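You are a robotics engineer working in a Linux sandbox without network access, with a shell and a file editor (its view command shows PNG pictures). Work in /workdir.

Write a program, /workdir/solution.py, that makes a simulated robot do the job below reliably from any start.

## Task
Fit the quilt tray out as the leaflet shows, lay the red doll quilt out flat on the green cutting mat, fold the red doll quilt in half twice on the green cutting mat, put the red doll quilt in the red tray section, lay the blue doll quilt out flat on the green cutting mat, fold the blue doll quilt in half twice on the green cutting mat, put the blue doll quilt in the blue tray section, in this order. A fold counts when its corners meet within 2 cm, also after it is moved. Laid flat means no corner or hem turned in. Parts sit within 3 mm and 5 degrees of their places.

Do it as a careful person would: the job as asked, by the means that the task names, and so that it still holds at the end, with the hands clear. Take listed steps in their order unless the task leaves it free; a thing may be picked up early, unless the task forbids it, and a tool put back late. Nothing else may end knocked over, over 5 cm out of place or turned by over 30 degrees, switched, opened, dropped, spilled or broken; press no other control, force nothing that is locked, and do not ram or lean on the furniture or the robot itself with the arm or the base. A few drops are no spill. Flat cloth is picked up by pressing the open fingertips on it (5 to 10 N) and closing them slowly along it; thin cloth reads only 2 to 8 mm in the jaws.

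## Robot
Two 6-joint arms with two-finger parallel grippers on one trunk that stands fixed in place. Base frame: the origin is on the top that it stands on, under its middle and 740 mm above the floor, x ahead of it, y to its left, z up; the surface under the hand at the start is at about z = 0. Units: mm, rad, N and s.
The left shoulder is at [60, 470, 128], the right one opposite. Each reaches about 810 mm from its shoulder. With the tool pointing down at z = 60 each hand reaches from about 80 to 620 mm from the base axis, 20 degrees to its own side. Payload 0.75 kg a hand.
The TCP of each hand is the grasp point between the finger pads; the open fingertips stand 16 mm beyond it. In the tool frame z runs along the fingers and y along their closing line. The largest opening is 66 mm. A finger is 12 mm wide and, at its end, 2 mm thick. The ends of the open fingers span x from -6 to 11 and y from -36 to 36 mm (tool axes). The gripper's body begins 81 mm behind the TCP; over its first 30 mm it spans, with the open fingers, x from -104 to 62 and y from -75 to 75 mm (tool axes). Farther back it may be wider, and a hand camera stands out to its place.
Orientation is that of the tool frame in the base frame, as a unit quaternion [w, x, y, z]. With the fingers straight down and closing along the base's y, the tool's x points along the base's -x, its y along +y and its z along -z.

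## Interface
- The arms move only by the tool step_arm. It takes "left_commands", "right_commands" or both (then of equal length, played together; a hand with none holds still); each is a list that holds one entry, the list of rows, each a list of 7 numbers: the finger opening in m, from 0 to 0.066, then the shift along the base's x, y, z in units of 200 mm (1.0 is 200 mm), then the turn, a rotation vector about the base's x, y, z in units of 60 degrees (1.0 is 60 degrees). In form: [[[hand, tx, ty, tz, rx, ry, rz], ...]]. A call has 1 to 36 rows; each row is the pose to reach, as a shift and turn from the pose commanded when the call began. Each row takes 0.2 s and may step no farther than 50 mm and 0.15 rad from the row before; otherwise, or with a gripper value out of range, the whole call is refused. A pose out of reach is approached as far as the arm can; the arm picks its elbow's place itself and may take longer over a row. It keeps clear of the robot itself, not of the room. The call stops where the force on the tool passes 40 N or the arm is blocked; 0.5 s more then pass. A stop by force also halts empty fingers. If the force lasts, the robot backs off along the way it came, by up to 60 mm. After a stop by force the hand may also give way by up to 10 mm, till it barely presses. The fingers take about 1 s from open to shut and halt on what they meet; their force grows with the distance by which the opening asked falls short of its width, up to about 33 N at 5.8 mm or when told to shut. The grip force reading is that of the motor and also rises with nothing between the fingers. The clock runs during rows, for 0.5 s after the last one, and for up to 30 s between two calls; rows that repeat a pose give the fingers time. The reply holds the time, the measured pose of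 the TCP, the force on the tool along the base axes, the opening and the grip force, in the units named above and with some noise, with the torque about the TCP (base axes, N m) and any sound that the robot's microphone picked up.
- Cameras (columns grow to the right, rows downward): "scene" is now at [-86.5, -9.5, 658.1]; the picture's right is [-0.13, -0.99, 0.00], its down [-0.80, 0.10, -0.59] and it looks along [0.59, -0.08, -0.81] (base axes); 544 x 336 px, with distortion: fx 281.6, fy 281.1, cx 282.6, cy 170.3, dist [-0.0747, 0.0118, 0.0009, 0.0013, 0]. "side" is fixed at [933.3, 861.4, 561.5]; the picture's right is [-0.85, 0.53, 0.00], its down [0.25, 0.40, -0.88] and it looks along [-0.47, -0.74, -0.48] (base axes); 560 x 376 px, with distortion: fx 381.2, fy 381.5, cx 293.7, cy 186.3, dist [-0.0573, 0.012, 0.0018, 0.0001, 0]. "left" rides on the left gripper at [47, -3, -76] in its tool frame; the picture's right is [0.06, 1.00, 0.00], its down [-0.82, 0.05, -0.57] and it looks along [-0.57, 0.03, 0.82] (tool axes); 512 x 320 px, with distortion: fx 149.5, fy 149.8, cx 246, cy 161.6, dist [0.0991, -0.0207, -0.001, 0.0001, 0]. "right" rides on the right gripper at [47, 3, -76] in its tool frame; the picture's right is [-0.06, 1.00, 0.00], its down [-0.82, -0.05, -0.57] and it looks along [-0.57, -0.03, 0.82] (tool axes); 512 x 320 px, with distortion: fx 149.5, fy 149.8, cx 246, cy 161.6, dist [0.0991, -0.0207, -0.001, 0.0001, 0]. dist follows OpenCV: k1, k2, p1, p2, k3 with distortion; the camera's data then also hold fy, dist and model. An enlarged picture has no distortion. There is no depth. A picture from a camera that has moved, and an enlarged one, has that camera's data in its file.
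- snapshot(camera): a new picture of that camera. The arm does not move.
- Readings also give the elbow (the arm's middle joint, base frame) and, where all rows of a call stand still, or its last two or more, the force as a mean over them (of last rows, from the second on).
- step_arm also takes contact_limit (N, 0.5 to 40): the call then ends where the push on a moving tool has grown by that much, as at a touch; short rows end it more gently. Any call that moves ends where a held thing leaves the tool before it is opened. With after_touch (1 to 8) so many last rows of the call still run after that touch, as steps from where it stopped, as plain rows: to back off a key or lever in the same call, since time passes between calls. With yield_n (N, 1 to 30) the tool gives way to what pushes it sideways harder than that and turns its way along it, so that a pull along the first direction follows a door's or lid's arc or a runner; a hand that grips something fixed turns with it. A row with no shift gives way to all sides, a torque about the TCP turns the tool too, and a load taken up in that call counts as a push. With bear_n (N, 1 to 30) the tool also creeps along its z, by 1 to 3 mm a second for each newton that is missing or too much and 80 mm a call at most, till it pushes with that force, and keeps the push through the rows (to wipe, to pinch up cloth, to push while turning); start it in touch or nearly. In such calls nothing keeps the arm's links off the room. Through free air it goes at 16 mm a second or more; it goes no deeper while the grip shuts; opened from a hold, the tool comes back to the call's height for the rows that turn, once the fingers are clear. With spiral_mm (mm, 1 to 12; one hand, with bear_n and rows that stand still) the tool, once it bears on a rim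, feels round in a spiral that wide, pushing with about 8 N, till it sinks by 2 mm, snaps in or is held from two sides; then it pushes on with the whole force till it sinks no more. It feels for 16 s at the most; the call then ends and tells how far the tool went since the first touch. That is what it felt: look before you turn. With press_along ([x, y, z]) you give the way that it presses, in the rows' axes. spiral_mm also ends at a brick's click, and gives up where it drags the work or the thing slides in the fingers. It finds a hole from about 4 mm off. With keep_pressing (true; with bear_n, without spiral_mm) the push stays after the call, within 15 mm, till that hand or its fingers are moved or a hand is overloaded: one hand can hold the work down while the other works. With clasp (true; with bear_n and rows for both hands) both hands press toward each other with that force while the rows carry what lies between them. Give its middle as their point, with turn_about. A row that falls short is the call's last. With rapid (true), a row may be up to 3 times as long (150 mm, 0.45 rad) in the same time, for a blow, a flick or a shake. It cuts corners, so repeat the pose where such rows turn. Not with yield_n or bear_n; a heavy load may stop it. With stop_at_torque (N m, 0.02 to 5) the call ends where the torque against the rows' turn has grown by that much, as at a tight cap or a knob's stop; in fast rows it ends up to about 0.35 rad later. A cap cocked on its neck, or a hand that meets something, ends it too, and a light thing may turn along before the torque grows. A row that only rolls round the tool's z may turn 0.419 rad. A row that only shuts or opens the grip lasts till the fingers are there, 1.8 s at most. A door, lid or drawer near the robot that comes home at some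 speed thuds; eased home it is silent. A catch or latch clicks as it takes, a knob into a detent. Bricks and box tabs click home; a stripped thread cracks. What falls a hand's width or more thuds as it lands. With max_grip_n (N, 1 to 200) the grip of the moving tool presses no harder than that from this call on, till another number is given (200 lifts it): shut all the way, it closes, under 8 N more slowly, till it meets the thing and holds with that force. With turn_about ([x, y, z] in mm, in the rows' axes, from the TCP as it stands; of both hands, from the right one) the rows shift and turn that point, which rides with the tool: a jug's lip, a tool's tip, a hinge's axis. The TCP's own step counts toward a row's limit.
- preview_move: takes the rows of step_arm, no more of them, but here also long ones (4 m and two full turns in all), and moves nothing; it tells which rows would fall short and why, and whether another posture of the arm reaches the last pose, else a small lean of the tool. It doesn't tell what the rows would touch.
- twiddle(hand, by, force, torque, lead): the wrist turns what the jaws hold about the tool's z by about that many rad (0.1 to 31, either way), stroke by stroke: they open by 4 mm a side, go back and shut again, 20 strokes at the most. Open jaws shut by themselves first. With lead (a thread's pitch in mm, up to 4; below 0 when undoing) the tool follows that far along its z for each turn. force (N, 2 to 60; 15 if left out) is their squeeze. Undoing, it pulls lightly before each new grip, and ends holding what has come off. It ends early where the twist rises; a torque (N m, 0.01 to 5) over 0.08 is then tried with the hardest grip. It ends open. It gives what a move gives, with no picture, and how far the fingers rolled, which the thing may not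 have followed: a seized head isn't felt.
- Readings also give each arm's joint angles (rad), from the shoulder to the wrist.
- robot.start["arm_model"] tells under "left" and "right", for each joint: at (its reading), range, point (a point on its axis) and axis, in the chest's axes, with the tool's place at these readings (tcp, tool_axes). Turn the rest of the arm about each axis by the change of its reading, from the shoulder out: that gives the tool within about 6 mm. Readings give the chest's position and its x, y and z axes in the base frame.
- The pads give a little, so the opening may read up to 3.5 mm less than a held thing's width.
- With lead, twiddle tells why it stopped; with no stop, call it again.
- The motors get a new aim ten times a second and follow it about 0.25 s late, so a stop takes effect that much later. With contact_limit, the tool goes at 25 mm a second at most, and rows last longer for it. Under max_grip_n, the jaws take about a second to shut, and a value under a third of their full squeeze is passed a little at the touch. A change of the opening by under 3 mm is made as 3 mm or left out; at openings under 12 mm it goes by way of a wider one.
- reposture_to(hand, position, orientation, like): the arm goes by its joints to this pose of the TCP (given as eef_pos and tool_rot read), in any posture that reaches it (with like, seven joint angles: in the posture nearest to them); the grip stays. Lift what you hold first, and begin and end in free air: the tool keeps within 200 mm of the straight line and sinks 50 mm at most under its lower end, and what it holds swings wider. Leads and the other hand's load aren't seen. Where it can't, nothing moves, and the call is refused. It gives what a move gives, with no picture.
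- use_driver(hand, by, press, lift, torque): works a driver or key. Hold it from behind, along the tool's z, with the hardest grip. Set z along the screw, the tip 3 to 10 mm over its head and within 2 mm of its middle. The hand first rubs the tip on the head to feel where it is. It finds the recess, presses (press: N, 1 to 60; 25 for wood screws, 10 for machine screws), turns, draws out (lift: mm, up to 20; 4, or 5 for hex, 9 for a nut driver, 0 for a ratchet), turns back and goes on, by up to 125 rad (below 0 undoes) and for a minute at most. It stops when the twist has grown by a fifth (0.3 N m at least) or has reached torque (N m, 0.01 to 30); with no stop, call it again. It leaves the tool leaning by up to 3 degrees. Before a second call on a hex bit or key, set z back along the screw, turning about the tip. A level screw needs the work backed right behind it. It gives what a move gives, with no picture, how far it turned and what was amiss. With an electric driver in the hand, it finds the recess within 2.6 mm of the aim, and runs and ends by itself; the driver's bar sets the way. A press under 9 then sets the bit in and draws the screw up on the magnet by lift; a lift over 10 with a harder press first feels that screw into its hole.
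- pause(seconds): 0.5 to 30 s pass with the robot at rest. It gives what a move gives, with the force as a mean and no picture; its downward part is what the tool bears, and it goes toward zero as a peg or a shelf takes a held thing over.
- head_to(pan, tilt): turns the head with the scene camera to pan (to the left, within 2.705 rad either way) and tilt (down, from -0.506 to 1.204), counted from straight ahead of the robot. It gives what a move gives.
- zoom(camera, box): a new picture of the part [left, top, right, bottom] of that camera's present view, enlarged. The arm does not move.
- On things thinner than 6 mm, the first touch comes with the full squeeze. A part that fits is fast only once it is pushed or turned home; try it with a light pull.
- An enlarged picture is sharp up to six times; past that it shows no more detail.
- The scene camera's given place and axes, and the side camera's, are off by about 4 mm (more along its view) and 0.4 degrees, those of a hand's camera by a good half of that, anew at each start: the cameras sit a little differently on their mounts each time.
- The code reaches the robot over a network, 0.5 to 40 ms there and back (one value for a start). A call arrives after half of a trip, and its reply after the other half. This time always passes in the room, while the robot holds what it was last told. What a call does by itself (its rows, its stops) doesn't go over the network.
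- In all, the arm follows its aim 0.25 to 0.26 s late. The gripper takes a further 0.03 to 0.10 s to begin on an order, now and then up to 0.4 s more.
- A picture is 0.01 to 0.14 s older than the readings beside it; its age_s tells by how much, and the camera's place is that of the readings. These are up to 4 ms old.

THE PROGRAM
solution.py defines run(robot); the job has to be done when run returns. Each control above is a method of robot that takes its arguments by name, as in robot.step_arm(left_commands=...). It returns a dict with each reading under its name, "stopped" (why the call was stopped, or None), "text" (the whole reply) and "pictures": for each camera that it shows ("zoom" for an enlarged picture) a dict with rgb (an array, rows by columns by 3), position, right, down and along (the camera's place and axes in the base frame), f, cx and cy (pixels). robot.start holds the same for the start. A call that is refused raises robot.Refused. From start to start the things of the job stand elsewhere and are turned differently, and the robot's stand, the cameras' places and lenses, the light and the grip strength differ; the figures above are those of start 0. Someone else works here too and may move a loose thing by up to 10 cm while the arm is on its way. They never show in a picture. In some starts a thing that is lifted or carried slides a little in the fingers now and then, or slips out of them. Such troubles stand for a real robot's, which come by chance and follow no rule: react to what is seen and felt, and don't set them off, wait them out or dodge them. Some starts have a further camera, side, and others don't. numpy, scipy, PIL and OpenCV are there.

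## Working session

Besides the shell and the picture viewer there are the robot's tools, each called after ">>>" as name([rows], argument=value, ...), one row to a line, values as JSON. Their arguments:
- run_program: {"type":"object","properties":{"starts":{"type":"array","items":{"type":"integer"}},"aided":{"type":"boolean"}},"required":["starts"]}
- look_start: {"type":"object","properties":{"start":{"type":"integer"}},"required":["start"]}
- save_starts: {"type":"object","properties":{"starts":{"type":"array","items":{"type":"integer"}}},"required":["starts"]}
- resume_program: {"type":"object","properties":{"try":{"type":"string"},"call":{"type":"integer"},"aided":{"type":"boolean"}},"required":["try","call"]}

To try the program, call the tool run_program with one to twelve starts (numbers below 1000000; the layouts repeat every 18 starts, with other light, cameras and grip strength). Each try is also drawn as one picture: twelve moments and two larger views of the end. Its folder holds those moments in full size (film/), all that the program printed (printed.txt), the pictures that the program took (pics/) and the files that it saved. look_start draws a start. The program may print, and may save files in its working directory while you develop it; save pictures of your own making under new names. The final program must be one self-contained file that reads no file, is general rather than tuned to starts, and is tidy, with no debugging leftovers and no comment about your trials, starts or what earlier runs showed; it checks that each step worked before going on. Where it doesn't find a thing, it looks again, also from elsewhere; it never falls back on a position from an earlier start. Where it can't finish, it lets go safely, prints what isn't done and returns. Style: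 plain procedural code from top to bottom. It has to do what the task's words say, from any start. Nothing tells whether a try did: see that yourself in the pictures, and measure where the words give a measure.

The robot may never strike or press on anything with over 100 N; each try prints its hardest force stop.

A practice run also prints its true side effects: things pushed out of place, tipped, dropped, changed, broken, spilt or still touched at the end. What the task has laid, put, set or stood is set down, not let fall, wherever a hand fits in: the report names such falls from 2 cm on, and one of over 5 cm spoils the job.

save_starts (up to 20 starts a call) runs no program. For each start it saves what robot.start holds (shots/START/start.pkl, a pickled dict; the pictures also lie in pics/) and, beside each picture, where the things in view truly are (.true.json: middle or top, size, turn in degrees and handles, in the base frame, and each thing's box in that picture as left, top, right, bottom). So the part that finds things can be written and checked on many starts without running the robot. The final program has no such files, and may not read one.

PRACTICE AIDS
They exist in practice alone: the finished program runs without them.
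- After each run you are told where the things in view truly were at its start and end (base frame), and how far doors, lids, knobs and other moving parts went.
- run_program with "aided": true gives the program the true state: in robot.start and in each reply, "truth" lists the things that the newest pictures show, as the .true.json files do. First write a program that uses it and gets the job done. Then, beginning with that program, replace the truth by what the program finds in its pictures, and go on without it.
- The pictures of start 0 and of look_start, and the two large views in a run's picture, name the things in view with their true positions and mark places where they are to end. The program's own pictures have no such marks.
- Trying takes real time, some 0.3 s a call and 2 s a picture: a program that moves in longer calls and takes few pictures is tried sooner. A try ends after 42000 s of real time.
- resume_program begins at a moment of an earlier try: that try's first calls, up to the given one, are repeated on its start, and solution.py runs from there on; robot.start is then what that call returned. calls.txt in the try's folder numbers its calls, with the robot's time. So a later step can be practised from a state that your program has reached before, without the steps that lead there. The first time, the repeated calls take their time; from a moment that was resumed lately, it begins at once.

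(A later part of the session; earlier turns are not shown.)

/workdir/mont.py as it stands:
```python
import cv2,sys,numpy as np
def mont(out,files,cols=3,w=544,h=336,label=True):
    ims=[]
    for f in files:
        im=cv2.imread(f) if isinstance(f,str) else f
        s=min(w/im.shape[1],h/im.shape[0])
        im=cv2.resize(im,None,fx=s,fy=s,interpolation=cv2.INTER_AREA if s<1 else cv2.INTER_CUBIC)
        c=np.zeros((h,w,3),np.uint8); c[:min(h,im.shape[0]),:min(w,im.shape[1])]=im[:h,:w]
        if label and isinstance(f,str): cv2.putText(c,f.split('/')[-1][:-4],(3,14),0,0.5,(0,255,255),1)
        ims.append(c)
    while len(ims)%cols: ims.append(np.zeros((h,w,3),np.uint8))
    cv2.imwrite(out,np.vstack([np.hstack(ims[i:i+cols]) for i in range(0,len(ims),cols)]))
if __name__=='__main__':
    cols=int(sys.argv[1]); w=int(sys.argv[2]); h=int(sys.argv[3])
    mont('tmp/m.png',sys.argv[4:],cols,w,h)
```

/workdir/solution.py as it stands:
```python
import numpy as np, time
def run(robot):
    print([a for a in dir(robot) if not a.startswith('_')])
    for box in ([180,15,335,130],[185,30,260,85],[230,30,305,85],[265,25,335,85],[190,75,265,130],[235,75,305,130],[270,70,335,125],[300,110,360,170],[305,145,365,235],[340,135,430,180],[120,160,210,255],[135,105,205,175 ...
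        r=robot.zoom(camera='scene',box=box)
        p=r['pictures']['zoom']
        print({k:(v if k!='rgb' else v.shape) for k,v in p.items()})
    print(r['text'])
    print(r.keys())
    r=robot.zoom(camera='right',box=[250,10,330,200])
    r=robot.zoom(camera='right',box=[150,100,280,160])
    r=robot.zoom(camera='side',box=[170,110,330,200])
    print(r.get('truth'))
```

View /workdir/tmp/m0.png

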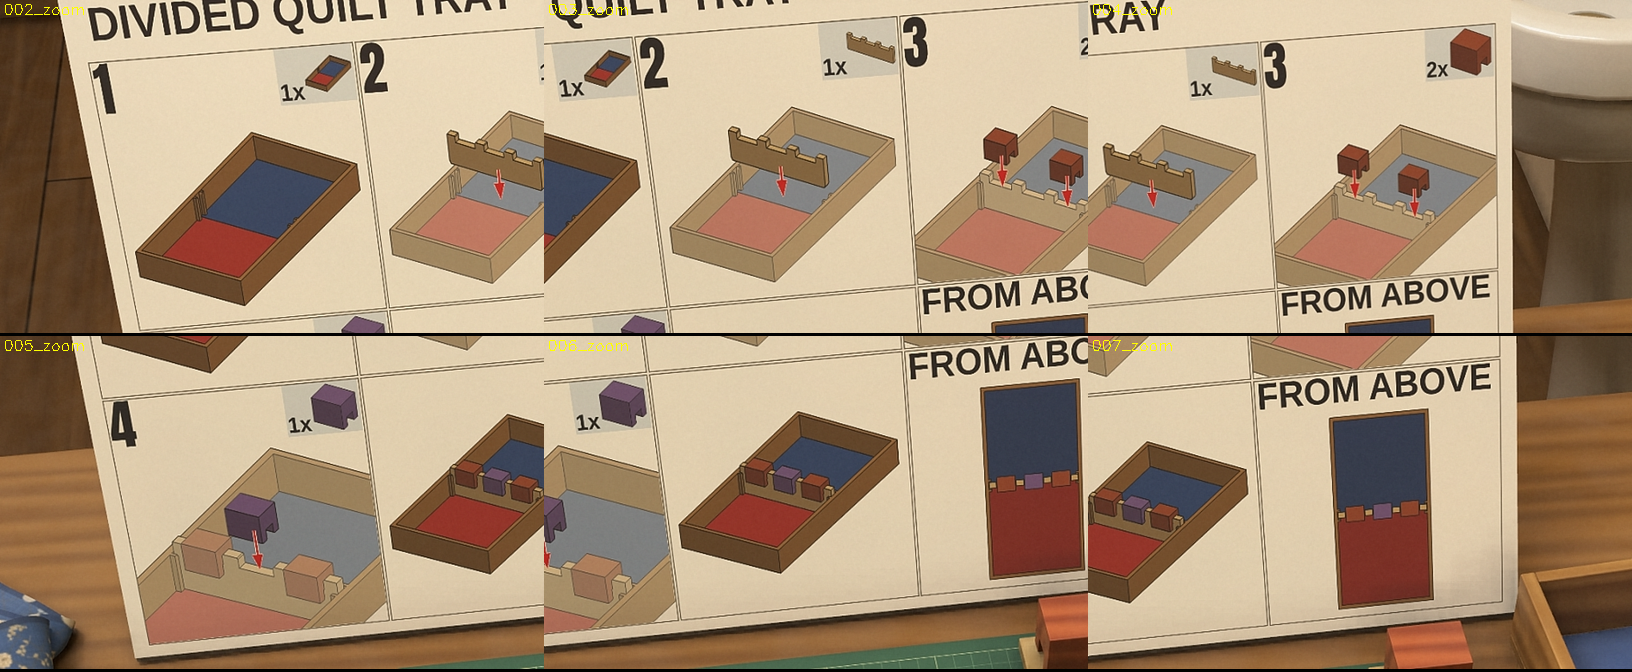

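View /workdir/tmp/m.png

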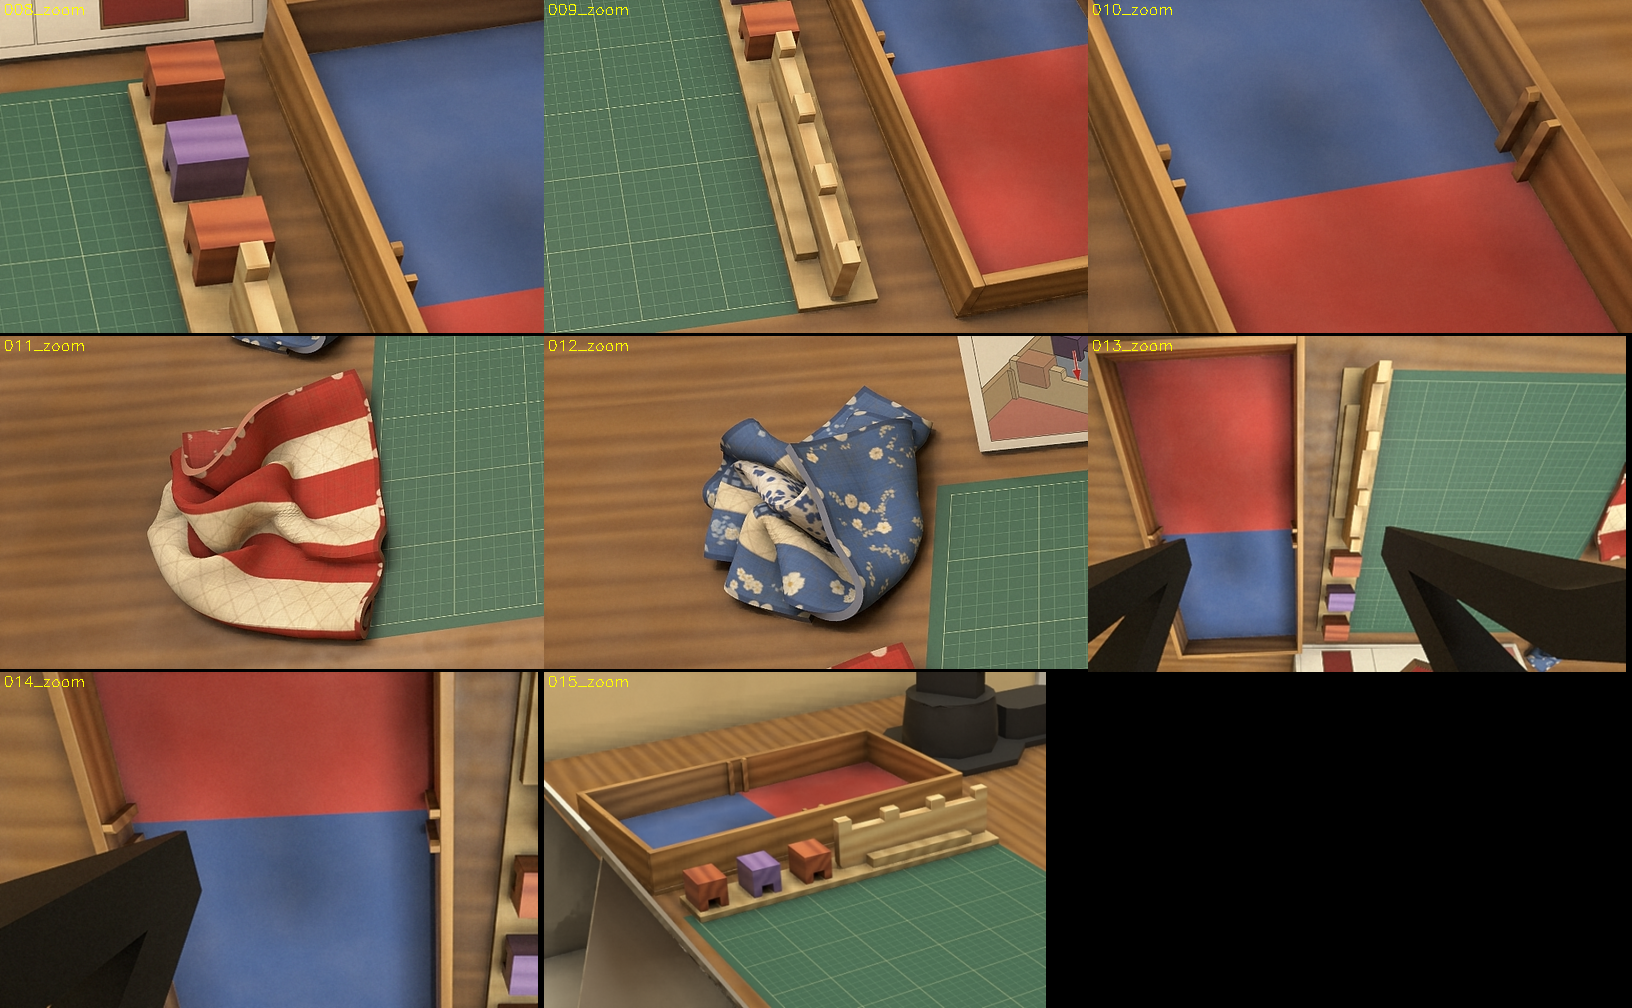

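```bash
cd /workdir; mkdir -p exp; cat > exp/lib0.py <<'E'
import numpy as np, time, pickle, cv2
from scipy.spatial.transform import Rotation as Rot
np.set_printoptions(precision=1,suppress=True,linewidth=200)
S={}
LOG=[]
SH={'left':np.array([60,470,128.]),'right':np.array([60,-470,128.])}
def call(name,**kw):
    t=time.time()
    r=getattr(S['robot'],name)(**kw)
    for k,v in r.items():
        if k not in('pictures',): S[k]=v
    LOG.append(dict(name=name,kw=kw,wall=time.time()-t,r={k:(v if k!='pictures' else {c:{a:b for a,b in p.items() if a!='rgb'} for c,p in v.items()}) for k,v in r.items()}))
    return r
def init(robot):
    S['robot']=robot
    S.update({k:v for k,v in robot.start.items()})
    S['open']={h:(66. if S[h+'_finger_gap']>60 else 0.) for h in SH}
def save():
    pickle.dump(LOG,open('log.pkl','wb'))
def pose(h):
    q=S[h+'_tool_rot']
    return np.array(S[h+'_eef_pos'],float),Rot.from_quat([q[1],q[2],q[3],q[0]]).as_matrix()
DOWN=np.diag([-1.,1,-1])
def orient(yaw,tilt=0,tdir=None):
    # yaw deg about z; tilt deg: fingers point outward along direction tdir(deg)
    if tdir is None: tdir=yaw
    a=np.radians(tdir)
    ax=np.array([np.sin(a),-np.cos(a),0])
    return Rot.from_rotvec(ax*np.radians(tilt)).as_matrix()@Rot.from_euler('z',yaw,degrees=True).as_matrix()@DOWN
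def az(h,p):
    return np.degrees(np.arctan2(p[1]-SH[h][1],p[0]-SH[h][0]))
def move(tg,step=35,rstep=0.12,hold=0,n=None,**kw):
    d={}
    N=1
    for h,(p,R) in tg.items():
        p0,R0=pose(h)
        dp=np.array(p,float)-p0 if p is not None else np.zeros(3)
        dr=Rot.from_matrix(R@R0.T).as_rotvec() if R is not None else np.zeros(3)
        d[h]=(dp,dr)
        N=max(N,int(np.ceil(np.linalg.norm(dp)/step)),int(np.ceil(np.linalg.norm(dr)/rstep)))
    N=min(n or N,36-hold)
    cm={h+'_commands':[[[S['open'][h]/1000,*(dp*min(1,(i+1)/N)/200),*(dr*min(1,(i+1)/N)/np.radians(60))] for i in range(N+hold)]] for h,(dp,dr) in d.items()}
    cm={k:[[[float(x) for x in r] for r in v[0]]] for k,v in cm.items()}
    r=call('step_arm',**cm,**kw)
    for h,(p,R) in tg.items():
        p0,R0=pose(h)
        print('mv',h,'t=%.1f wall=%.1f'%(S['t'],LOG[-1]['wall']),'at',p0,'err',p0-p if p is not None else '',np.degrees(Rot.from_matrix(R0@R.T).as_rotvec()) if R is not None else '','F',S[h+'_wrist_force'],'gap',S[h+'_finger_gap'],S[h+'_gripper_force'],r['stopped'],list(r['pictures']))
    return r
def rel(dd,n=1,hold=0,**kw):
    return move({h:(pose(h)[0]+np.array(d,float),None) for h,d in dd.items()},n=n,hold=hold,**kw)
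def grip(hs,o,hold=2,**kw):
    for h in hs: S['open'][h]=o
    return rel({h:(0,0,0) for h in hs},1,hold,**kw)
def snap(c):
    r=call('snapshot',camera=c); print('snap',c,'wall=%.1f'%LOG[-1]['wall']); return r['pictures'][c]
def zoom(c,box):
    r=call('zoom',camera=c,box=[int(b) for b in box]); print('zoom',c,'wall=%.1f'%LOG[-1]['wall']); return r['pictures']['zoom']
def truth(name):
    return [t for t in S['truth'] if t['name']==name]
E
cat > exp/e1.py <<'E'
def run(robot):
    init(robot)
    r=move({'left':([350,200,200],orient(-40,0))}); print(r['text'])
    move({'left':([350,200,200],orient(-40,0))})
    move({'left':([350,200,200],orient(-40,0))})
    snap('left'); snap('scene')
    for p,yaw,tilt in [((380,50,120),-50,20),((380,0,80),-50,40),((300,50,80),-50,0),((300,50,80),0,0),((300,50,80),-90,0)]:
        R=orient(yaw,tilt,az('left',p))
        move({'left':(p,R)});move({'left':(p,R)})
        snap('left'); snap('scene')
    r=call('preview_move',left_commands=[[[0.066,1.0,-1.5,0,0,0,0]]]); print(r['text'])
    r=move({'left':((300,50,-30),orient(-90))},contact_limit=5); print(r['text'])
    r=call('pause',seconds=1); print(r['text'])
    snap('scene');snap('left')
    r=rel({'left':(0,0,0)},1,8,bear_n=7); print(r['text'])
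    r=rel({'left':(0,0,50)},3); print(r['text'])
    r=call('head_to',pan=0,tilt=0.95); print(r['text'],list(r['pictures']))
    save()
E
cat exp/lib0.py exp/e1.py > solution.py
```

```text
(no output)
```

>>> run_program(starts=[0], aided=true)

```text
start 0: the program ran to its end; ended at 27 s after 33 calls; force stops 0; side effects: none; picture: runs/003_start0/film.png
truly, at the start (base frame, mm): oak quilt tray middle [379.0, -368.0, 25.0], turned -87.0 degrees; tray divider middle [290.0, -195.0, 36.0], turned 0.0 degrees; cedar block middle [420.0, -195.0, 24.0], turned 0.0 degrees; lavender block middle [480.0, -195.0, 24.0], turned 0.0 degrees; cedar block middle [540.0, -195.0, 24.0], turned 0.0 degrees; red doll quilt middle [298.0, 268.0, 20.0], its own corners [[296.0, 264.0, 3.0], [377.0, 326.0, 10.0], [418.0, 199.0, 22.0], [221.0, 178.0, 3.0]], 35% lying open; green cutting mat top [380.0, 0.0, 0.0], turned -90.0 degrees; red tray section top [275.0, -373.0, 6.0], turned -87.0 degrees; blue doll quilt middle [548.0, 261.0, 22.0], its own corners [[460.0, 265.0, 3.0], [576.0, 327.0, 3.0], [668.0, 245.0, 9.0], [546.0, 264.0, 74.0]], 28% lying open; blue tray section top [483.0, -362.0, 6.0], turned -87.0 degrees; fittings holder middle [375.0, -195.0, 10.0], turned -90.0 degrees
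truly, at the end (base frame, mm): oak quilt tray middle [379.0, -368.0, 25.0], turned -87.0 degrees; tray divider middle [290.0, -195.0, 36.0], turned 0.0 degrees; cedar block middle [420.0, -195.0, 24.0], turned 0.0 degrees; lavender block middle [480.0, -195.0, 24.0], turned 0.0 degrees; cedar block middle [540.0, -195.0, 24.0], turned 0.0 degrees; red doll quilt middle [298.0, 268.0, 20.0], its own corners [[296.0, 264.0, 3.0], [377.0, 326.0, 10.0], [418.0, 199.0, 22.0], [221.0, 178.0, 3.0]], 35% lying open; green cutting mat top [380.0, 0.0, 0.0], turned -90.0 degrees; red tray section top [275.0, -373.0, 6.0], turned -87.0 degrees; blue doll quilt middle [548.0, 261.0, 22.0], its own corners [[460.0, 265.0, 3.0], [576.0, 327.0, 3.0], [668.0, 245.0, 9.0], [546.0, 264.0, 74.0]], 28% lying open; blue tray section top [483.0, -362.0, 6.0], turned -87.0 degrees; fittings holder middle [375.0, -195.0, 10.0], turned -90.0 degrees; quilt tray leaflet middle [690.0, -50.0, 133.0], turned -90.0 degrees
l_rot: [0.007, 0.711, 0.703, -0.004]
left_wrist_force: [0.4, 0.3, 6.7]
left_mean force: [0.0, 0.64, 8.19]
left_torque: [0.08, 0.26, -0.04]
left_finger_gap: 66.0
left_gripper_force: 0.0
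left_joint angles: [1.047, 0.567, 0.0, 1.454, 0.005, 1.105, -0.539]
left_elbow: [166.0, 287.0, 349.1]
right_eef_pos: [292.6, -298.9, 335.6]
right_tool_rot: [-0.005, 0.0, 1.0, -0.005]
right_wrist_force: [1.3, 0.4, -0.1]
right_mean force: [-0.25, -0.47, -0.1]
right_torque: [0.02, -0.03, 0.01]
right_finger_gap: 66.0
right_gripper_force: 0.1
right_joint angles: [0.635, -0.166, 0.0, 1.391, -0.002, 1.93, 0.632]
right_elbow: [67.0, -465.0, 433.9]
left joints allow a turn about the tool's z of: [2.443, -3.491]
chest position: [-0.1, -0.0, 127.9]
chest axes: [[1.0, 0.0, 0.0001], [0.0, 1.0, 0.0], [-0.0001, 0.0, 1.0]]
head pan, tilt: [-0.129, 0.939]
mv left t=25.7 wall=2.5 at [299.1  54.   51. ] err [ -2.    4.5 -17.4]  F [0.1, -0.8, -4.6] gap 66.0 0.1 None []
t: 25.7
left_eef_pos: [299.1, 54.0, 51.0]
left_tool_rot: [-0.009, 0.709, 0.705, -0.001]
left_wrist_force: [0.1, -0.8, -4.6]
left_torque: [-0.16, -0.05, -0.01]
left_finger_gap: 66.0
left_gripper_force: 0.1
left_joint angles: [1.047, 0.529, 0.0, 1.403, 0.005, 1.227, -0.531]
left_elbow: [161.1, 293.9, 357.1]
right_eef_pos: [292.6, -298.9, 335.6]
right_tool_rot: [-0.005, -0.001, 1.0, -0.005]
right_wrist_force: [-0.3, 0.2, -0.2]
right_torque: [0.0, 0.0, 0.01]
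right_finger_gap: 66.0
right_gripper_force: 0.0
right_joint angles: [0.635, -0.166, 0.0, 1.391, -0.002, 1.93, 0.632]
right_elbow: [67.0, -465.0, 433.9]
left joints allow a turn about the tool's z of: [2.443, -3.491]
chest position: [-0.1, -0.0, 127.9]
chest axes: [[1.0, 0.0, 0.0], [0.0, 1.0, 0.0], [0.0, 0.0, 1.0]]
head pan, tilt: [-0.129, 0.939]
t: 26.8
left_eef_pos: [299.1, 53.8, 51.5]
left_tool_rot: [-0.009, 0.709, 0.705, -0.001]
left_wrist_force: [0.0, -0.5, -4.1]
left_torque: [-0.19, -0.08, 0.03]
left_finger_gap: 66.0
left_gripper_force: 0.0
left_joint angles: [1.047, 0.529, 0.0, 1.401, 0.005, 1.229, -0.531]
left_elbow: [161.1, 293.9, 357.1]
right_eef_pos: [292.6, -298.9, 335.6]
right_tool_rot: [-0.005, -0.001, 1.0, -0.005]
right_wrist_force: [-0.3, 0.1, -1.0]
right_torque: [0.01, -0.03, 0.03]
right_finger_gap: 66.0
right_gripper_force: 0.0
right_joint angles: [0.635, -0.166, 0.0, 1.391, -0.002, 1.93, 0.632]
right_elbow: [67.0, -465.0, 433.9]
chest position: [-0.1, -0.0, 127.9]
chest axes: [[1.0, 0.0, 0.0], [0.0, 1.0, 0.0], [0.0, 0.0, 1.0]]
head pan, tilt: [-0.002, 0.951] []
```

```bash
cd /workdir; ls runs; cat runs/003*/printed.txt
```

```text
002_start0
003_start0
mv left t=2.1 wall=5.7 at [348.7 201.8 199. ] err [-1.3  1.8 -1. ] [-0.2  0.1  0.3] F [-5.6, 5.0, -3.6] gap 66.0 0.0 None []
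t: 2.1
left_eef_pos: [348.7, 201.8, 199.0]
left_tool_rot: [0.0, 0.34, 0.941, -0.002]
left_wrist_force: [-5.6, 5.0, -3.6]
left_torque: [-0.21, -0.13, 0.03]
left_finger_gap: 66.0
left_gripper_force: 0.0
left_joint angles: [0.747, 0.119, 0.0, 1.52, 0.003, 1.503, 0.054]
left_elbow: [129.0, 406.1, 418.8]
right_eef_pos: [292.7, -299.1, 335.6]
right_tool_rot: [-0.004, 0.0, 1.0, -0.004]
right_wrist_force: [-1.2, -0.3, 0.0]
right_torque: [0.08, -0.06, 0.01]
right_finger_gap: 66.0
right_gripper_force: 0.1
right_joint angles: [0.634, -0.166, 0.0, 1.391, -0.002, 1.93, 0.632]
right_elbow: [67.0, -465.0, 433.9]
left joints allow a turn about the tool's z of: [2.967, -2.967]
chest position: [-0.1, -0.0, 127.9]
chest axes: [[1.0, 0.0, 0.0], [0.0, 1.0, 0.0], [0.0, 0.0, 1.0]]
head pan, tilt: [-0.129, 0.939]
mv left t=2.9 wall=1.9 at [350.6 199.9 199.5] err [ 0.6 -0.1 -0.5] [ 0.3 -0.2  0. ] F [-6.1, 5.1, -2.8] gap 66.0 0.0 None []
mv left t=3.6 wall=1.7 at [349.8 199.2 199.6] err [-0.2 -0.8 -0.4] [0.  0.1 0. ] F [-4.6, 3.9, -3.1] gap 66.0 0.2 None []
snap left wall=0.9
snap scene wall=0.7
mv left t=5.1 wall=4.2 at [378.2  54.3 118.1] err [-1.8  4.3 -1.9] [0.5 0.6 0.1] F [-4.9, 7.4, -0.3] gap 66.0 0.1 None []
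mv left t=5.8 wall=2.0 at [381.1  49.8 120.1] err [ 1.1 -0.2  0.1] [-0.2 -0.2 -0.1] F [-3.7, 7.0, 0.5] gap 66.0 0.0 None []
snap left wall=0.9
snap scene wall=0.7
mv left t=6.9 wall=3.0 at [382.5  -2.7  84.5] err [ 2.5 -2.7  4.5] [-0.2 -0.4  0. ] F [0.5, -1.6, 3.3] gap 66.0 0.0 None []
mv left t=7.6 wall=2.0 at [380.5  -0.3  78.2] err [ 0.5 -0.3 -1.8] [-0.2 -0.4  0.1] F [1.0, -1.8, 1.7] gap 66.0 0.0 None []
snap left wall=0.9
snap scene wall=0.6
mv left t=9.4 wall=4.2 at [299.4  51.8  79.3] err [-0.6  1.8 -0.7] [ 0.1  0.2 -0.1] F [-4.5, 8.8, -0.7] gap 66.0 0.1 None []
mv left t=10.1 wall=1.8 at [299.5  51.4  79.3] err [-0.5  1.4 -0.7] [ 0.2  0.3 -0.1] F [-3.1, 6.4, -1.0] gap 66.0 0.0 None []
snap left wall=0.8
snap scene wall=0.6
mv left t=12.2 wall=5.5 at [299.2  47.9  80.3] err [-0.8 -2.1  0.3] [ 0.9 -0.7 -0.1] F [-4.2, 8.9, -0.5] gap 66.0 0.0 None []
mv left t=12.9 wall=2.0 at [299.4  47.4  78.2] err [-0.6 -2.6 -1.8] [ 0.1  0.1 -0.1] F [2.1, -5.5, 1.3] gap 66.0 0.0 None []
snap left wall=0.8
snap scene wall=0.6
mv left t=16.2 wall=8.2 at [299.3  52.   79.8] err [-0.7  2.  -0.2] [0.7 1.7 0.5] F [-2.6, 4.8, -0.9] gap 66.0 0.0 None []
mv left t=17.1 wall=2.1 at [302.3  49.9  76.8] err [ 2.3 -0.1 -3.2] [ 0.2  0.2 -0. ] F [4.6, -7.2, 0.4] gap 66.0 0.1 None []
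snap left wall=0.8
snap scene wall=0.6
left hand would fall short: row 1 (row 1: the arm is stretched; short by 259.0 mm and 0.0 rad; no clear posture reaches the last pose from here)
mv left t=20.8 wall=8.3 at [301.5  49.8  18.4] err [ 1.5 -0.2 48.4] [-0.9 -0.2 -0.3] F [-1.4, 0.8, -0.4] gap 66.0 0.0 stopped in row 3 (left hand): the force on the tool changed by as much as was asked; the commanded pose now lies on the row's line, as far along as the tool got []
t: 20.8
left_eef_pos: [301.5, 49.8, 18.4]
left_tool_rot: [0.007, 0.709, 0.705, -0.004]
left_wrist_force: [-1.4, 0.8, -0.4]
left_torque: [-0.14, -0.15, -0.06]
left_finger_gap: 66.0
left_gripper_force: 0.0
left_joint angles: [1.047, 0.569, 0.0, 1.452, 0.005, 1.107, -0.531]
left_elbow: [166.0, 287.0, 349.1]
right_eef_pos: [292.6, -298.9, 335.6]
right_tool_rot: [-0.005, 0.0, 1.0, -0.005]
right_wrist_force: [0.8, 0.6, -1.0]
right_torque: [0.03, -0.03, -0.02]
right_finger_gap: 66.0
right_gripper_force: 0.0
right_joint angles: [0.635, -0.166, 0.0, 1.391, -0.002, 1.93, 0.632]
right_elbow: [67.0, -465.0, 433.9]
left joints allow a turn about the tool's z of: [2.443, -3.491]
chest position: [-0.1, -0.0, 127.9]
chest axes: [[1.0, 0.0, 0.0], [0.0, 1.0, 0.0], [0.0, 0.0, 1.0]]
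head pan, tilt: [-0.129, 0.939]
stopped in row 3 (left hand): the force on the tool changed by as much as was asked; the commanded pose now lies on the row's line, as far along as the tool got
t: 22.3
left_eef_pos: [300.6, 50.8, 18.4]
left_tool_rot: [0.004, 0.709, 0.705, -0.004]
left_wrist_force: [-1.4, 0.8, -0.6]
left_mean force: [-0.78, 1.41, -0.48]
left_torque: [-0.22, -0.04, 0.03]
left_finger_gap: 66.0
left_gripper_force: 0.1
left_joint angles: [1.047, 0.569, 0.0, 1.452, 0.005, 1.112, -0.531]
left_elbow: [166.0, 287.0, 349.1]
right_eef_pos: [292.6, -298.9, 335.6]
right_tool_rot: [-0.005, 0.0, 1.0, -0.005]
right_wrist_force: [0.9, -0.2, -0.6]
right_mean force: [-0.12, -0.57, -0.39]
right_torque: [0.0, -0.02, -0.01]
right_finger_gap: 66.0
right_gripper_force: 0.0
right_joint angles: [0.635, -0.166, 0.0, 1.391, -0.002, 1.93, 0.632]
right_elbow: [67.0, -465.0, 433.9]
chest position: [-0.1, -0.0, 127.9]
chest axes: [[1.0, 0.0, 0.0], [0.0, 1.0, 0.0], [0.0, 0.0, 1.0]]
head pan, tilt: [-0.129, 0.939]
snap scene wall=1.1
snap left wall=0.5
mv left t=24.6 wall=4.9 at [301.1  49.5  18.4] err [ 0.5 -1.3  0. ]  F [0.4, 0.3, 6.7] gap 66.0 0.0 None []
t: 24.6
left_eef_pos: [301.1, 49.5, 18.4]
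left_tool_rot: [0.007, 0.711, 0.703, -0.004]
left_wrist_force: [0.4, 0.3, 6.7]
left_mean force: [0.0, 0.64, 8.19]
left_torque: [0.08, 0.26, -0.04]
left_finger_gap: 66.0
left_gripper_force: 0.0
left_joint angles: [1.047, 0.567, 0.0, 1.454, 0.005, 1.105, -0.539]
left_elbow: [166.0, 287.0, 349.1]
right_eef_pos: [292.6, -298.9, 335.6]
right_tool_rot: [-0.005, 0.0, 1.0, -0.005]
right_wrist_force: [1.3, 0.4, -0.1]
right_mean force: [-0.25, -0.47, -0.1]
right_torque: [0.02, -0.03, 0.01]
right_finger_gap: 66.0
right_gripper_force: 0.1
right_joint angles: [0.635, -0.166, 0.0, 1.391, -0.002, 1.93, 0.632]
right_elbow: [67.0, -465.0, 433.9]
left joints allow a turn about the tool's z of: [2.443, -3.491]
chest position: [-0.1, -0.0, 127.9]
chest axes: [[1.0, 0.0, 0.0001], [0.0, 1.0, 0.0], [-0.0001, 0.0, 1.0]]
head pan, tilt: [-0.129, 0.939]
mv left t=25.7 wall=2.5 at [299.1  54.   51. ] err [ -2.    4.5 -17.4]  F [0.1, -0.8, -4.6] gap 66.0 0.1 None []
t: 25.7
left_eef_pos: [299.1, 54.0, 51.0]
left_tool_rot: [-0.009, 0.709, 0.705, -0.001]
left_wrist_force: [0.1, -0.8, -4.6]
left_torque: [-0.16, -0.05, -0.01]
left_finger_gap: 66.0
left_gripper_force: 0.1
left_joint angles: [1.047, 0.529, 0.0, 1.403, 0.005, 1.227, -0.531]
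left_elbow: [161.1, 293.9, 357.1]
right_eef_pos: [292.6, -298.9, 335.6]
right_tool_rot: [-0.005, -0.001, 1.0, -0.005]
right_wrist_force: [-0.3, 0.2, -0.2]
right_torque: [0.0, 0.0, 0.01]
right_finger_gap: 66.0
right_gripper_force: 0.0
right_joint angles: [0.635, -0.166, 0.0, 1.391, -0.002, 1.93, 0.632]
right_elbow: [67.0, -465.0, 433.9]
left joints allow a turn about the tool's z of: [2.443, -3.491]
chest position: [-0.1, -0.0, 127.9]
chest axes: [[1.0, 0.0, 0.0], [0.0, 1.0, 0.0], [0.0, 0.0, 1.0]]
head pan, tilt: [-0.129, 0.939]
t: 26.8
left_eef_pos: [299.1, 53.8, 51.5]
left_tool_rot: [-0.009, 0.709, 0.705, -0.001]
left_wrist_force: [0.0, -0.5, -4.1]
left_torque: [-0.19, -0.08, 0.03]
left_finger_gap: 66.0
left_gripper_force: 0.0
left_joint angles: [1.047, 0.529, 0.0, 1.401, 0.005, 1.229, -0.531]
left_elbow: [161.1, 293.9, 357.1]
right_eef_pos: [292.6, -298.9, 335.6]
right_tool_rot: [-0.005, -0.001, 1.0, -0.005]
right_wrist_force: [-0.3, 0.1, -1.0]
right_torque: [0.01, -0.03, 0.03]
right_finger_gap: 66.0
right_gripper_force: 0.0
right_joint angles: [0.635, -0.166, 0.0, 1.391, -0.002, 1.93, 0.632]
right_elbow: [67.0, -465.0, 433.9]
chest position: [-0.1, -0.0, 127.9]
chest axes: [[1.0, 0.0, 0.0], [0.0, 1.0, 0.0], [0.0, 0.0, 1.0]]
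head pan, tilt: [-0.002, 0.951] []
```

```bash
cd /workdir; ls runs/003*/ runs/003*/pics | tr '\n' ' '; cat > cam.py <<'E'
import numpy as np, cv2, json
def load(f):
    c=json.load(open(f[:-4]+'.json')); c={k:(np.array(v) if isinstance(v,list) else v) for k,v in c.items()}
    c['rgb']=cv2.imread(f)[:,:,::-1].copy(); return c
def proj(c,P):
    P=np.asarray(P,float); d=P-c['position']; z=d@c['along']; x=d@c['right']/z; y=d@c['down']/z
    if 'dist' in c:
        k1,k2,p1,p2,_=c['dist']; r=x*x+y*y; s=1+k1*r+k2*r*r
        x,y=x*s+2*p1*x*y+p2*(r+2*x*x),y*s+p1*(r+2*y*y)+2*p2*x*y
    return np.stack([c['f']*x+c['cx'],c.get('fy',c['f'])*y+c['cy']],-1)
E
python3 -c "
from cam import *
from mont import mont
import glob
ims=[]
for f in sorted(glob.glob('runs/003_start0/pics/*.png'))[4:]:
    c=load(f); im=c['rgb'][:,:,::-1].copy()
    for x in range(190,571,95):
        for y in range(-190,191,95):
            if (np.array([x,y,0])-c['position'])@c['along']>30:
                u=proj(c,[x,y,0]); 
                if abs(u).max()<2000: cv2.circle(im,(int(u[0]),int(u[1])),2,(255,0,255),-1)
    ims.append(im)
mont('tmp/m.png',ims[:6]+ims[-6:],3)
"
```

```text
runs/003_start0/: calls.txt film film.png log.pkl pics printed.txt solution.py  runs/003_start0/pics: 000_left.json 000_left.png 000_right.json 000_right.png 000_scene.json 000_scene.png 000_side.json 000_side.png 004_left.json 004_left.png 005_scene.json 005_scene.png 008_left.json 008_left.png 009_scene.json 009_scene.png 012_left.json 012_left.png 013_scene.json 013_scene.png 016_left.json 016_left.png 017_scene.json 017_scene.png 020_left.json 020_left.png 021_scene.json 021_scene.png 024_left.json 024_left.png 025_scene.json 025_scene.png 030_scene.json 030_scene.png 031_left.json 031_left.png 
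```

View /workdir/tmp/m.png

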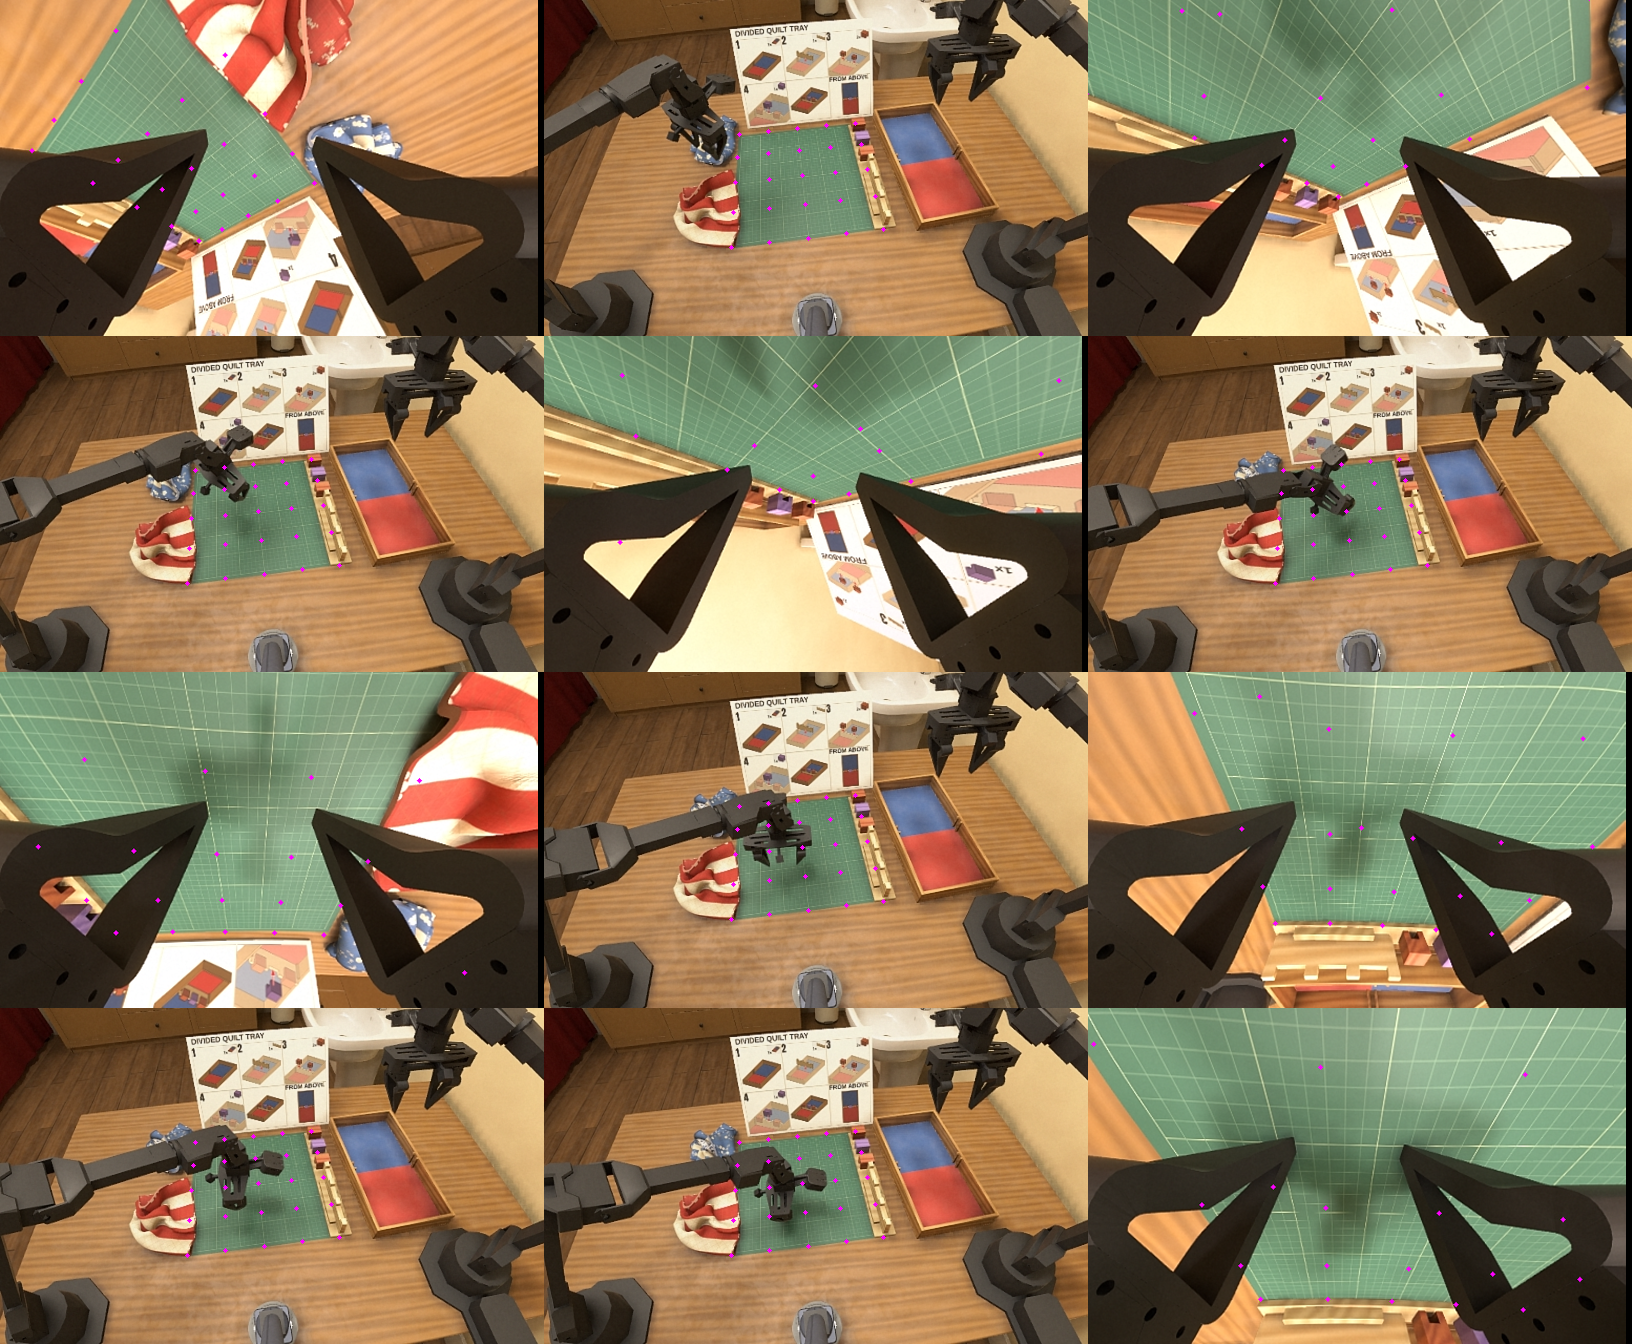

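```bash
cd /workdir; cat > exp/lib1.py <<'E'
import numpy as np, time, pickle, cv2
from scipy.spatial.transform import Rotation as Rot
np.set_printoptions(precision=1,suppress=True,linewidth=200)
S={}
LOG=[]
LINES=[]
SH={'left':np.array([60,470,128.]),'right':np.array([60,-470,128.])}
def log(*a):
    with open('log.txt','a') as f: print('[%d %.0fs]'%(len(LOG),S['t']),*a,file=f)
def call(name,**kw):
    t=time.time()
    r=getattr(S['robot'],name)(**kw)
    for k,v in r.items():
        if k not in('pictures',): S[k]=v
    LOG.append(dict(name=name,kw=kw,wall=time.time()-t,cmd=dict(S['cmd']),r={k:(v if k!='pictures' else {c:{a:b for a,b in p.items() if a!='rgb'} for c,p in v.items()}) for k,v in r.items()}))
    return r
def init(robot):
    S['robot']=robot
    S.update({k:v for k,v in robot.start.items()})
    S['open']={h:(66. if S[h+'_finger_gap']>60 else 0.) for h in SH}
    S['cmd']={h:pose(h) for h in SH}
    S['w0']=time.time()
    S['id']=S['pictures']['scene']['f'] if 'scene' in S['pictures'] else 0
def save():
    pickle.dump(LOG,open('log.pkl','wb')); print('wall',time.time()-S['w0'],time.ctime(S['w0']))
def pose(h):
    q=S[h+'_tool_rot']
    return np.array(S[h+'_eef_pos'],float),Rot.from_quat([q[1],q[2],q[3],q[0]]).as_matrix()
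DOWN=np.diag([-1.,1,-1])
def orient(yaw,tilt=0,tdir=None):
    if tdir is None: tdir=yaw
    a=np.radians(tdir)
    ax=np.array([np.sin(a),-np.cos(a),0])
    return Rot.from_rotvec(ax*np.radians(tilt)).as_matrix()@Rot.from_euler('z',yaw,degrees=True).as_matrix()@DOWN
def az(h,p):
    return np.degrees(np.arctan2(p[1]-SH[h][1],p[0]-SH[h][0]))
def reach(h,p,yaw=None,mint=0,lim=575):
    a=az(h,p)
    for t in range(mint,91,1):
        R=orient(a if yaw is None else yaw,t,a)
        if np.linalg.norm(np.array(p)-200*R[:,2]-SH[h])<lim: break
    return np.array(p,float),R
def path(tg,step=40,rstep=0.13,hold=0,opens=None,**kw):
    # tg: hand -> list of (p,R)
    K=max(len(v) for v in tg.values())
    rows={h:[] for h in tg}
    cur={h:S['cmd'][h] for h in tg}
    for k in range(K):
        d={};N=1
        for h,v in tg.items():
            p,R=v[min(k,len(v)-1)]
            p0,R0=cur[h]
            p=p0 if p is None else np.array(p,float); R=R0 if R is None else R
            d[h]=(p-p0,Rot.from_matrix(R@R0.T).as_rotvec())
            N=max(N,int(np.ceil(np.linalg.norm(d[h][0])/step)),int(np.ceil(np.linalg.norm(d[h][1])/rstep)))
        for h in tg:
            p0,R0=cur[h]
            rows[h]+=[(p0+d[h][0]*(i+1)/N,Rot.from_rotvec(d[h][1]*(i+1)/N).as_matrix()@R0) for i in range(N)]
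            cur[h]=rows[h][-1]
    for h in tg: rows[h]+=[cur[h]]*hold
    n=len(rows[h])
    for i in range(0,n,36):
        cm={}
        for h in tg:
            p0,R0=S['cmd'][h]
            cm[h+'_commands']=[[[float(x) for x in [(S['open'][h] if opens is None else opens[min(i+j,len(opens)-1)])/1000,*((p-p0)/200),*(Rot.from_matrix(R@R0.T).as_rotvec()/np.radians(60))]] for j,(p,R) in enumerate(rows[h][i:i+36])]]
            S['cmd'][h]=rows[h][i:i+36][-1]
        r=call('step_arm',**cm,**kw)
        if r['stopped']:
            for h in tg: S['cmd'][h]=(pose(h)[0],S['cmd'][h][1])
            break
    for h in tg:
        if opens is not None: S['open'][h]=opens[-1]
        p0,R0=pose(h);p,R=cur[h]
        log(h,'wall=%.1f'%LOG[-1]['wall'],'at',p0,'err',p0-p,np.degrees(Rot.from_matrix(R0@R.T).as_rotvec()),'F',S[h+'_wrist_force'],'gap',S[h+'_finger_gap'],S[h+'_gripper_force'],(r['stopped'] or '')[:100])
    return r
def move(tg,**kw): return path({h:[v] for h,v in tg.items()},**kw)
def rel(dd,**kw):
    return move({h:(S['cmd'][h][0]+np.array(d,float),None) for h,d in dd.items()},**kw)
def grip(hs,o,hold=1,**kw):
    for h in hs: S['open'][h]=o
    return rel({h:(0,0,0) for h in hs},hold=hold,**kw)
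def snap(c):
    return call('snapshot',camera=c)['pictures'][c]
def zoom(c,box):
    return call('zoom',camera=c,box=[int(b) for b in box])['pictures']['zoom']
def proj(c,P):
    P=np.asarray(P,float); d=P-c['position']; z=d@c['along']; x=d@c['right']/z; y=d@c['down']/z
    if 'dist' in c:
        k1,k2,p1,p2,_=c['dist']; r=x*x+y*y; s=1+k1*r+k2*r*r
        x,y=x*s+2*p1*x*y+p2*(r+2*x*x),y*s+p1*(r+2*y*y)+2*p2*x*y
    return np.stack([c['f']*x+c['cx'],c.get('fy',c['f'])*y+c['cy']],-1)
def truth(name):
    return [t for t in S['truth'] if t['name']==name]
def look(name,cams=('scene',),r=190):
    out=None
    for cn in cams:
        c=snap(cn)
        q=truth(name)
        if not q: continue
        q=q[0]; out=q
        if cn in('scene','side'):
            m=np.array(q['centre']); u=proj(c,m); s=r*c['f']/((m-c['position'])@c['along'])
            H,W=c['rgb'].shape[:2]
            zoom(cn,[max(0,u[0]-s),max(0,u[1]-s),min(W,u[0]+s),min(H,u[1]+s)])
    if out:
        C=np.array(out['own_corners']); log(name,'corners',C.tolist(),'sides',np.linalg.norm(C-np.roll(C,-1,0),axis=1),'open',out['lies_open'],'top',out['top_z'],{k:v for k,v in out.items() if k not in('name','centre','corners','own_corners','lies_open','top_z','box')})
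        return C
E
cat > exp/e2.py <<'E'
def pinch(h,p,yaw,op=50,press=8):
    S['open'][h]=op
    _,R=reach(h,[p[0],p[1],20],yaw)
    move({h:([p[0],p[1],130],R)})
    move({h:([p[0],p[1],45],R)})
    move({h:([p[0],p[1],18-press],R)},step=10)
    snap(h)
    rel({h:(0,0,0)},hold=7,opens=list(np.linspace(op,0,7)))
    snap(h)
def run(robot):
    init(robot)
    name='red doll quilt' if S['id']<285 else 'blue doll quilt'
    move({'right':([300,-400,250],None)})
    C=look(name)
    h='left'
    if name[0]=='r':
        pinch(h,C[2]+[-15,12,0],-50)
    else:
        pinch(h,C[2]+[-18,0,0],-20)
    rel({h:(0,0,100)},step=25)
    look(name,('scene','side','left'))
    move({h:reach(h,[400,200,300],mint=30)})
    move({h:reach(h,[330,0,430],mint=60)})
    look(name,('scene','side','left'),260)
    move({'right':reach('right',[230,-170,200],mint=60)})
    snap('right')
    move({'right':([300,-400,250],DOWN)})
    path({h:[reach(h,[330,-60,400],mint=50),reach(h,[330,0,250],mint=30),reach(h,[330,110,120],mint=0),reach(h,[330,200,30],mint=0)]},step=25)
    look(name,('scene','side','left'),260)
    grip([h],66)
    path({h:[([330,200,150],None),([300,420,200],DOWN)]})
    look(name,('scene','side'),260)
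    save()
E
cat exp/lib1.py exp/e2.py > solution.py
```

```text
(no output)
```

>>> run_program(starts=[0,1], aided=true)

```text
start 0: the program ran to its end; ended at 34 s after 37 calls; force stops 0; side effects: none; picture: runs/004_start0/film.png
truly, at the start (base frame, mm): oak quilt tray middle [379.0, -368.0, 25.0], turned -87.0 degrees; tray divider middle [290.0, -195.0, 36.0], turned 0.0 degrees; cedar block middle [420.0, -195.0, 24.0], turned 0.0 degrees; lavender block middle [480.0, -195.0, 24.0], turned 0.0 degrees; cedar block middle [540.0, -195.0, 24.0], turned 0.0 degrees; red doll quilt middle [298.0, 268.0, 20.0], its own corners [[296.0, 264.0, 3.0], [377.0, 326.0, 10.0], [418.0, 199.0, 22.0], [221.0, 178.0, 3.0]], 35% lying open; green cutting mat top [380.0, 0.0, 0.0], turned -90.0 degrees; red tray section top [275.0, -373.0, 6.0], turned -87.0 degrees; blue doll quilt middle [548.0, 261.0, 22.0], its own corners [[460.0, 265.0, 3.0], [576.0, 327.0, 3.0], [668.0, 245.0, 9.0], [546.0, 264.0, 74.0]], 28% lying open; blue tray section top [483.0, -362.0, 6.0], turned -87.0 degrees; fittings holder middle [375.0, -195.0, 10.0], turned -90.0 degrees
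truly, at the end (base frame, mm): oak quilt tray middle [379.0, -368.0, 25.0], turned -87.0 degrees; tray divider middle [290.0, -195.0, 36.0], turned 0.0 degrees; cedar block middle [420.0, -195.0, 24.0], turned 0.0 degrees; lavender block middle [480.0, -195.0, 24.0], turned 0.0 degrees; cedar block middle [540.0, -195.0, 24.0], turned 0.0 degrees; red doll quilt middle [311.0, 58.0, 11.0], its own corners [[336.0, -41.0, 3.0], [350.0, 81.0, 3.0], [313.0, 253.0, 3.0], [421.0, 0.0, 3.0]], 54% lying open; green cutting mat top [380.0, 0.0, 0.0], turned -90.0 degrees; red tray section top [275.0, -373.0, 6.0], turned -87.0 degrees; blue doll quilt middle [548.0, 261.0, 22.0], its own corners [[460.0, 265.0, 3.0], [576.0, 327.0, 3.0], [668.0, 245.0, 9.0], [546.0, 263.0, 74.0]], 28% lying open; blue tray section top [483.0, -362.0, 6.0], turned -87.0 degrees; fittings holder middle [375.0, -195.0, 10.0], turned -90.0 degrees
wall 260.052227973938 Thu Dec 31 00:49:10 2026

start 1: the program ran to its end; ended at 35 s after 37 calls; force stops 0; side effects: none; picture: runs/004_start1/film.png
truly, at the start (base frame, mm): oak quilt tray middle [375.0, -366.0, 25.0], turned -91.0 degrees; tray divider middle [290.0, -195.0, 36.0], turned 0.0 degrees; cedar block middle [420.0, -195.0, 24.0], turned 0.0 degrees; lavender block middle [480.0, -195.0, 24.0], turned 0.0 degrees; cedar block middle [540.0, -195.0, 24.0], turned 0.0 degrees; red doll quilt middle [298.0, 268.0, 20.0], its own corners [[296.0, 264.0, 3.0], [377.0, 326.0, 10.0], [418.0, 199.0, 22.0], [221.0, 178.0, 3.0]], 35% lying open; green cutting mat top [380.0, 0.0, 0.0], turned -90.0 degrees; red tray section top [271.0, -365.0, 6.0], turned -91.0 degrees; blue doll quilt middle [548.0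, 261.0, 22.0], its own corners [[460.0, 265.0, 3.0], [576.0, 327.0, 3.0], [668.0, 245.0, 9.0], [546.0, 264.0, 74.0]], 28% lying open; blue tray section top [479.0, -368.0, 6.0], turned -91.0 degrees; fittings holder middle [375.0, -195.0, 10.0], turned -90.0 degrees
truly, at the end (base frame, mm): oak quilt tray middle [375.0, -366.0, 25.0], turned -91.0 degrees; tray divider middle [290.0, -195.0, 36.0], turned 0.0 degrees; cedar block middle [420.0, -195.0, 24.0], turned 0.0 degrees; lavender block middle [480.0, -195.0, 24.0], turned 0.0 degrees; cedar block middle [540.0, -195.0, 24.0], turned 0.0 degrees; red doll quilt middle [298.0, 273.0, 20.0], its own corners [[297.0, 265.0, 3.0], [381.0, 329.0, 14.0], [364.0, 220.0, 20.0], [221.0, 177.0, 4.0]], 31% lying open; green cutting mat top [380.0, 0.0, 0.0], turned -90.0 degrees; red tray section top [271.0, -365.0, 6.0], turned -91.0 degrees; blue doll quilt middle [339.0, 70.0, 12.0], its own corners [[329.0, 29.0, 3.0], [408.0, 105.0, 9.0], [312.0, 244.0, 8.0], [299.0, 16.0, 15.0]], 41% lying open; blue tray section top [479.0, -368.0, 6.0], turned -91.0 degrees; fittings holder middle [375.0, -195.0, 10.0], turned -90.0 degrees
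wall 270.1585478782654 Thu Dec 31 00:49:12 2026
```

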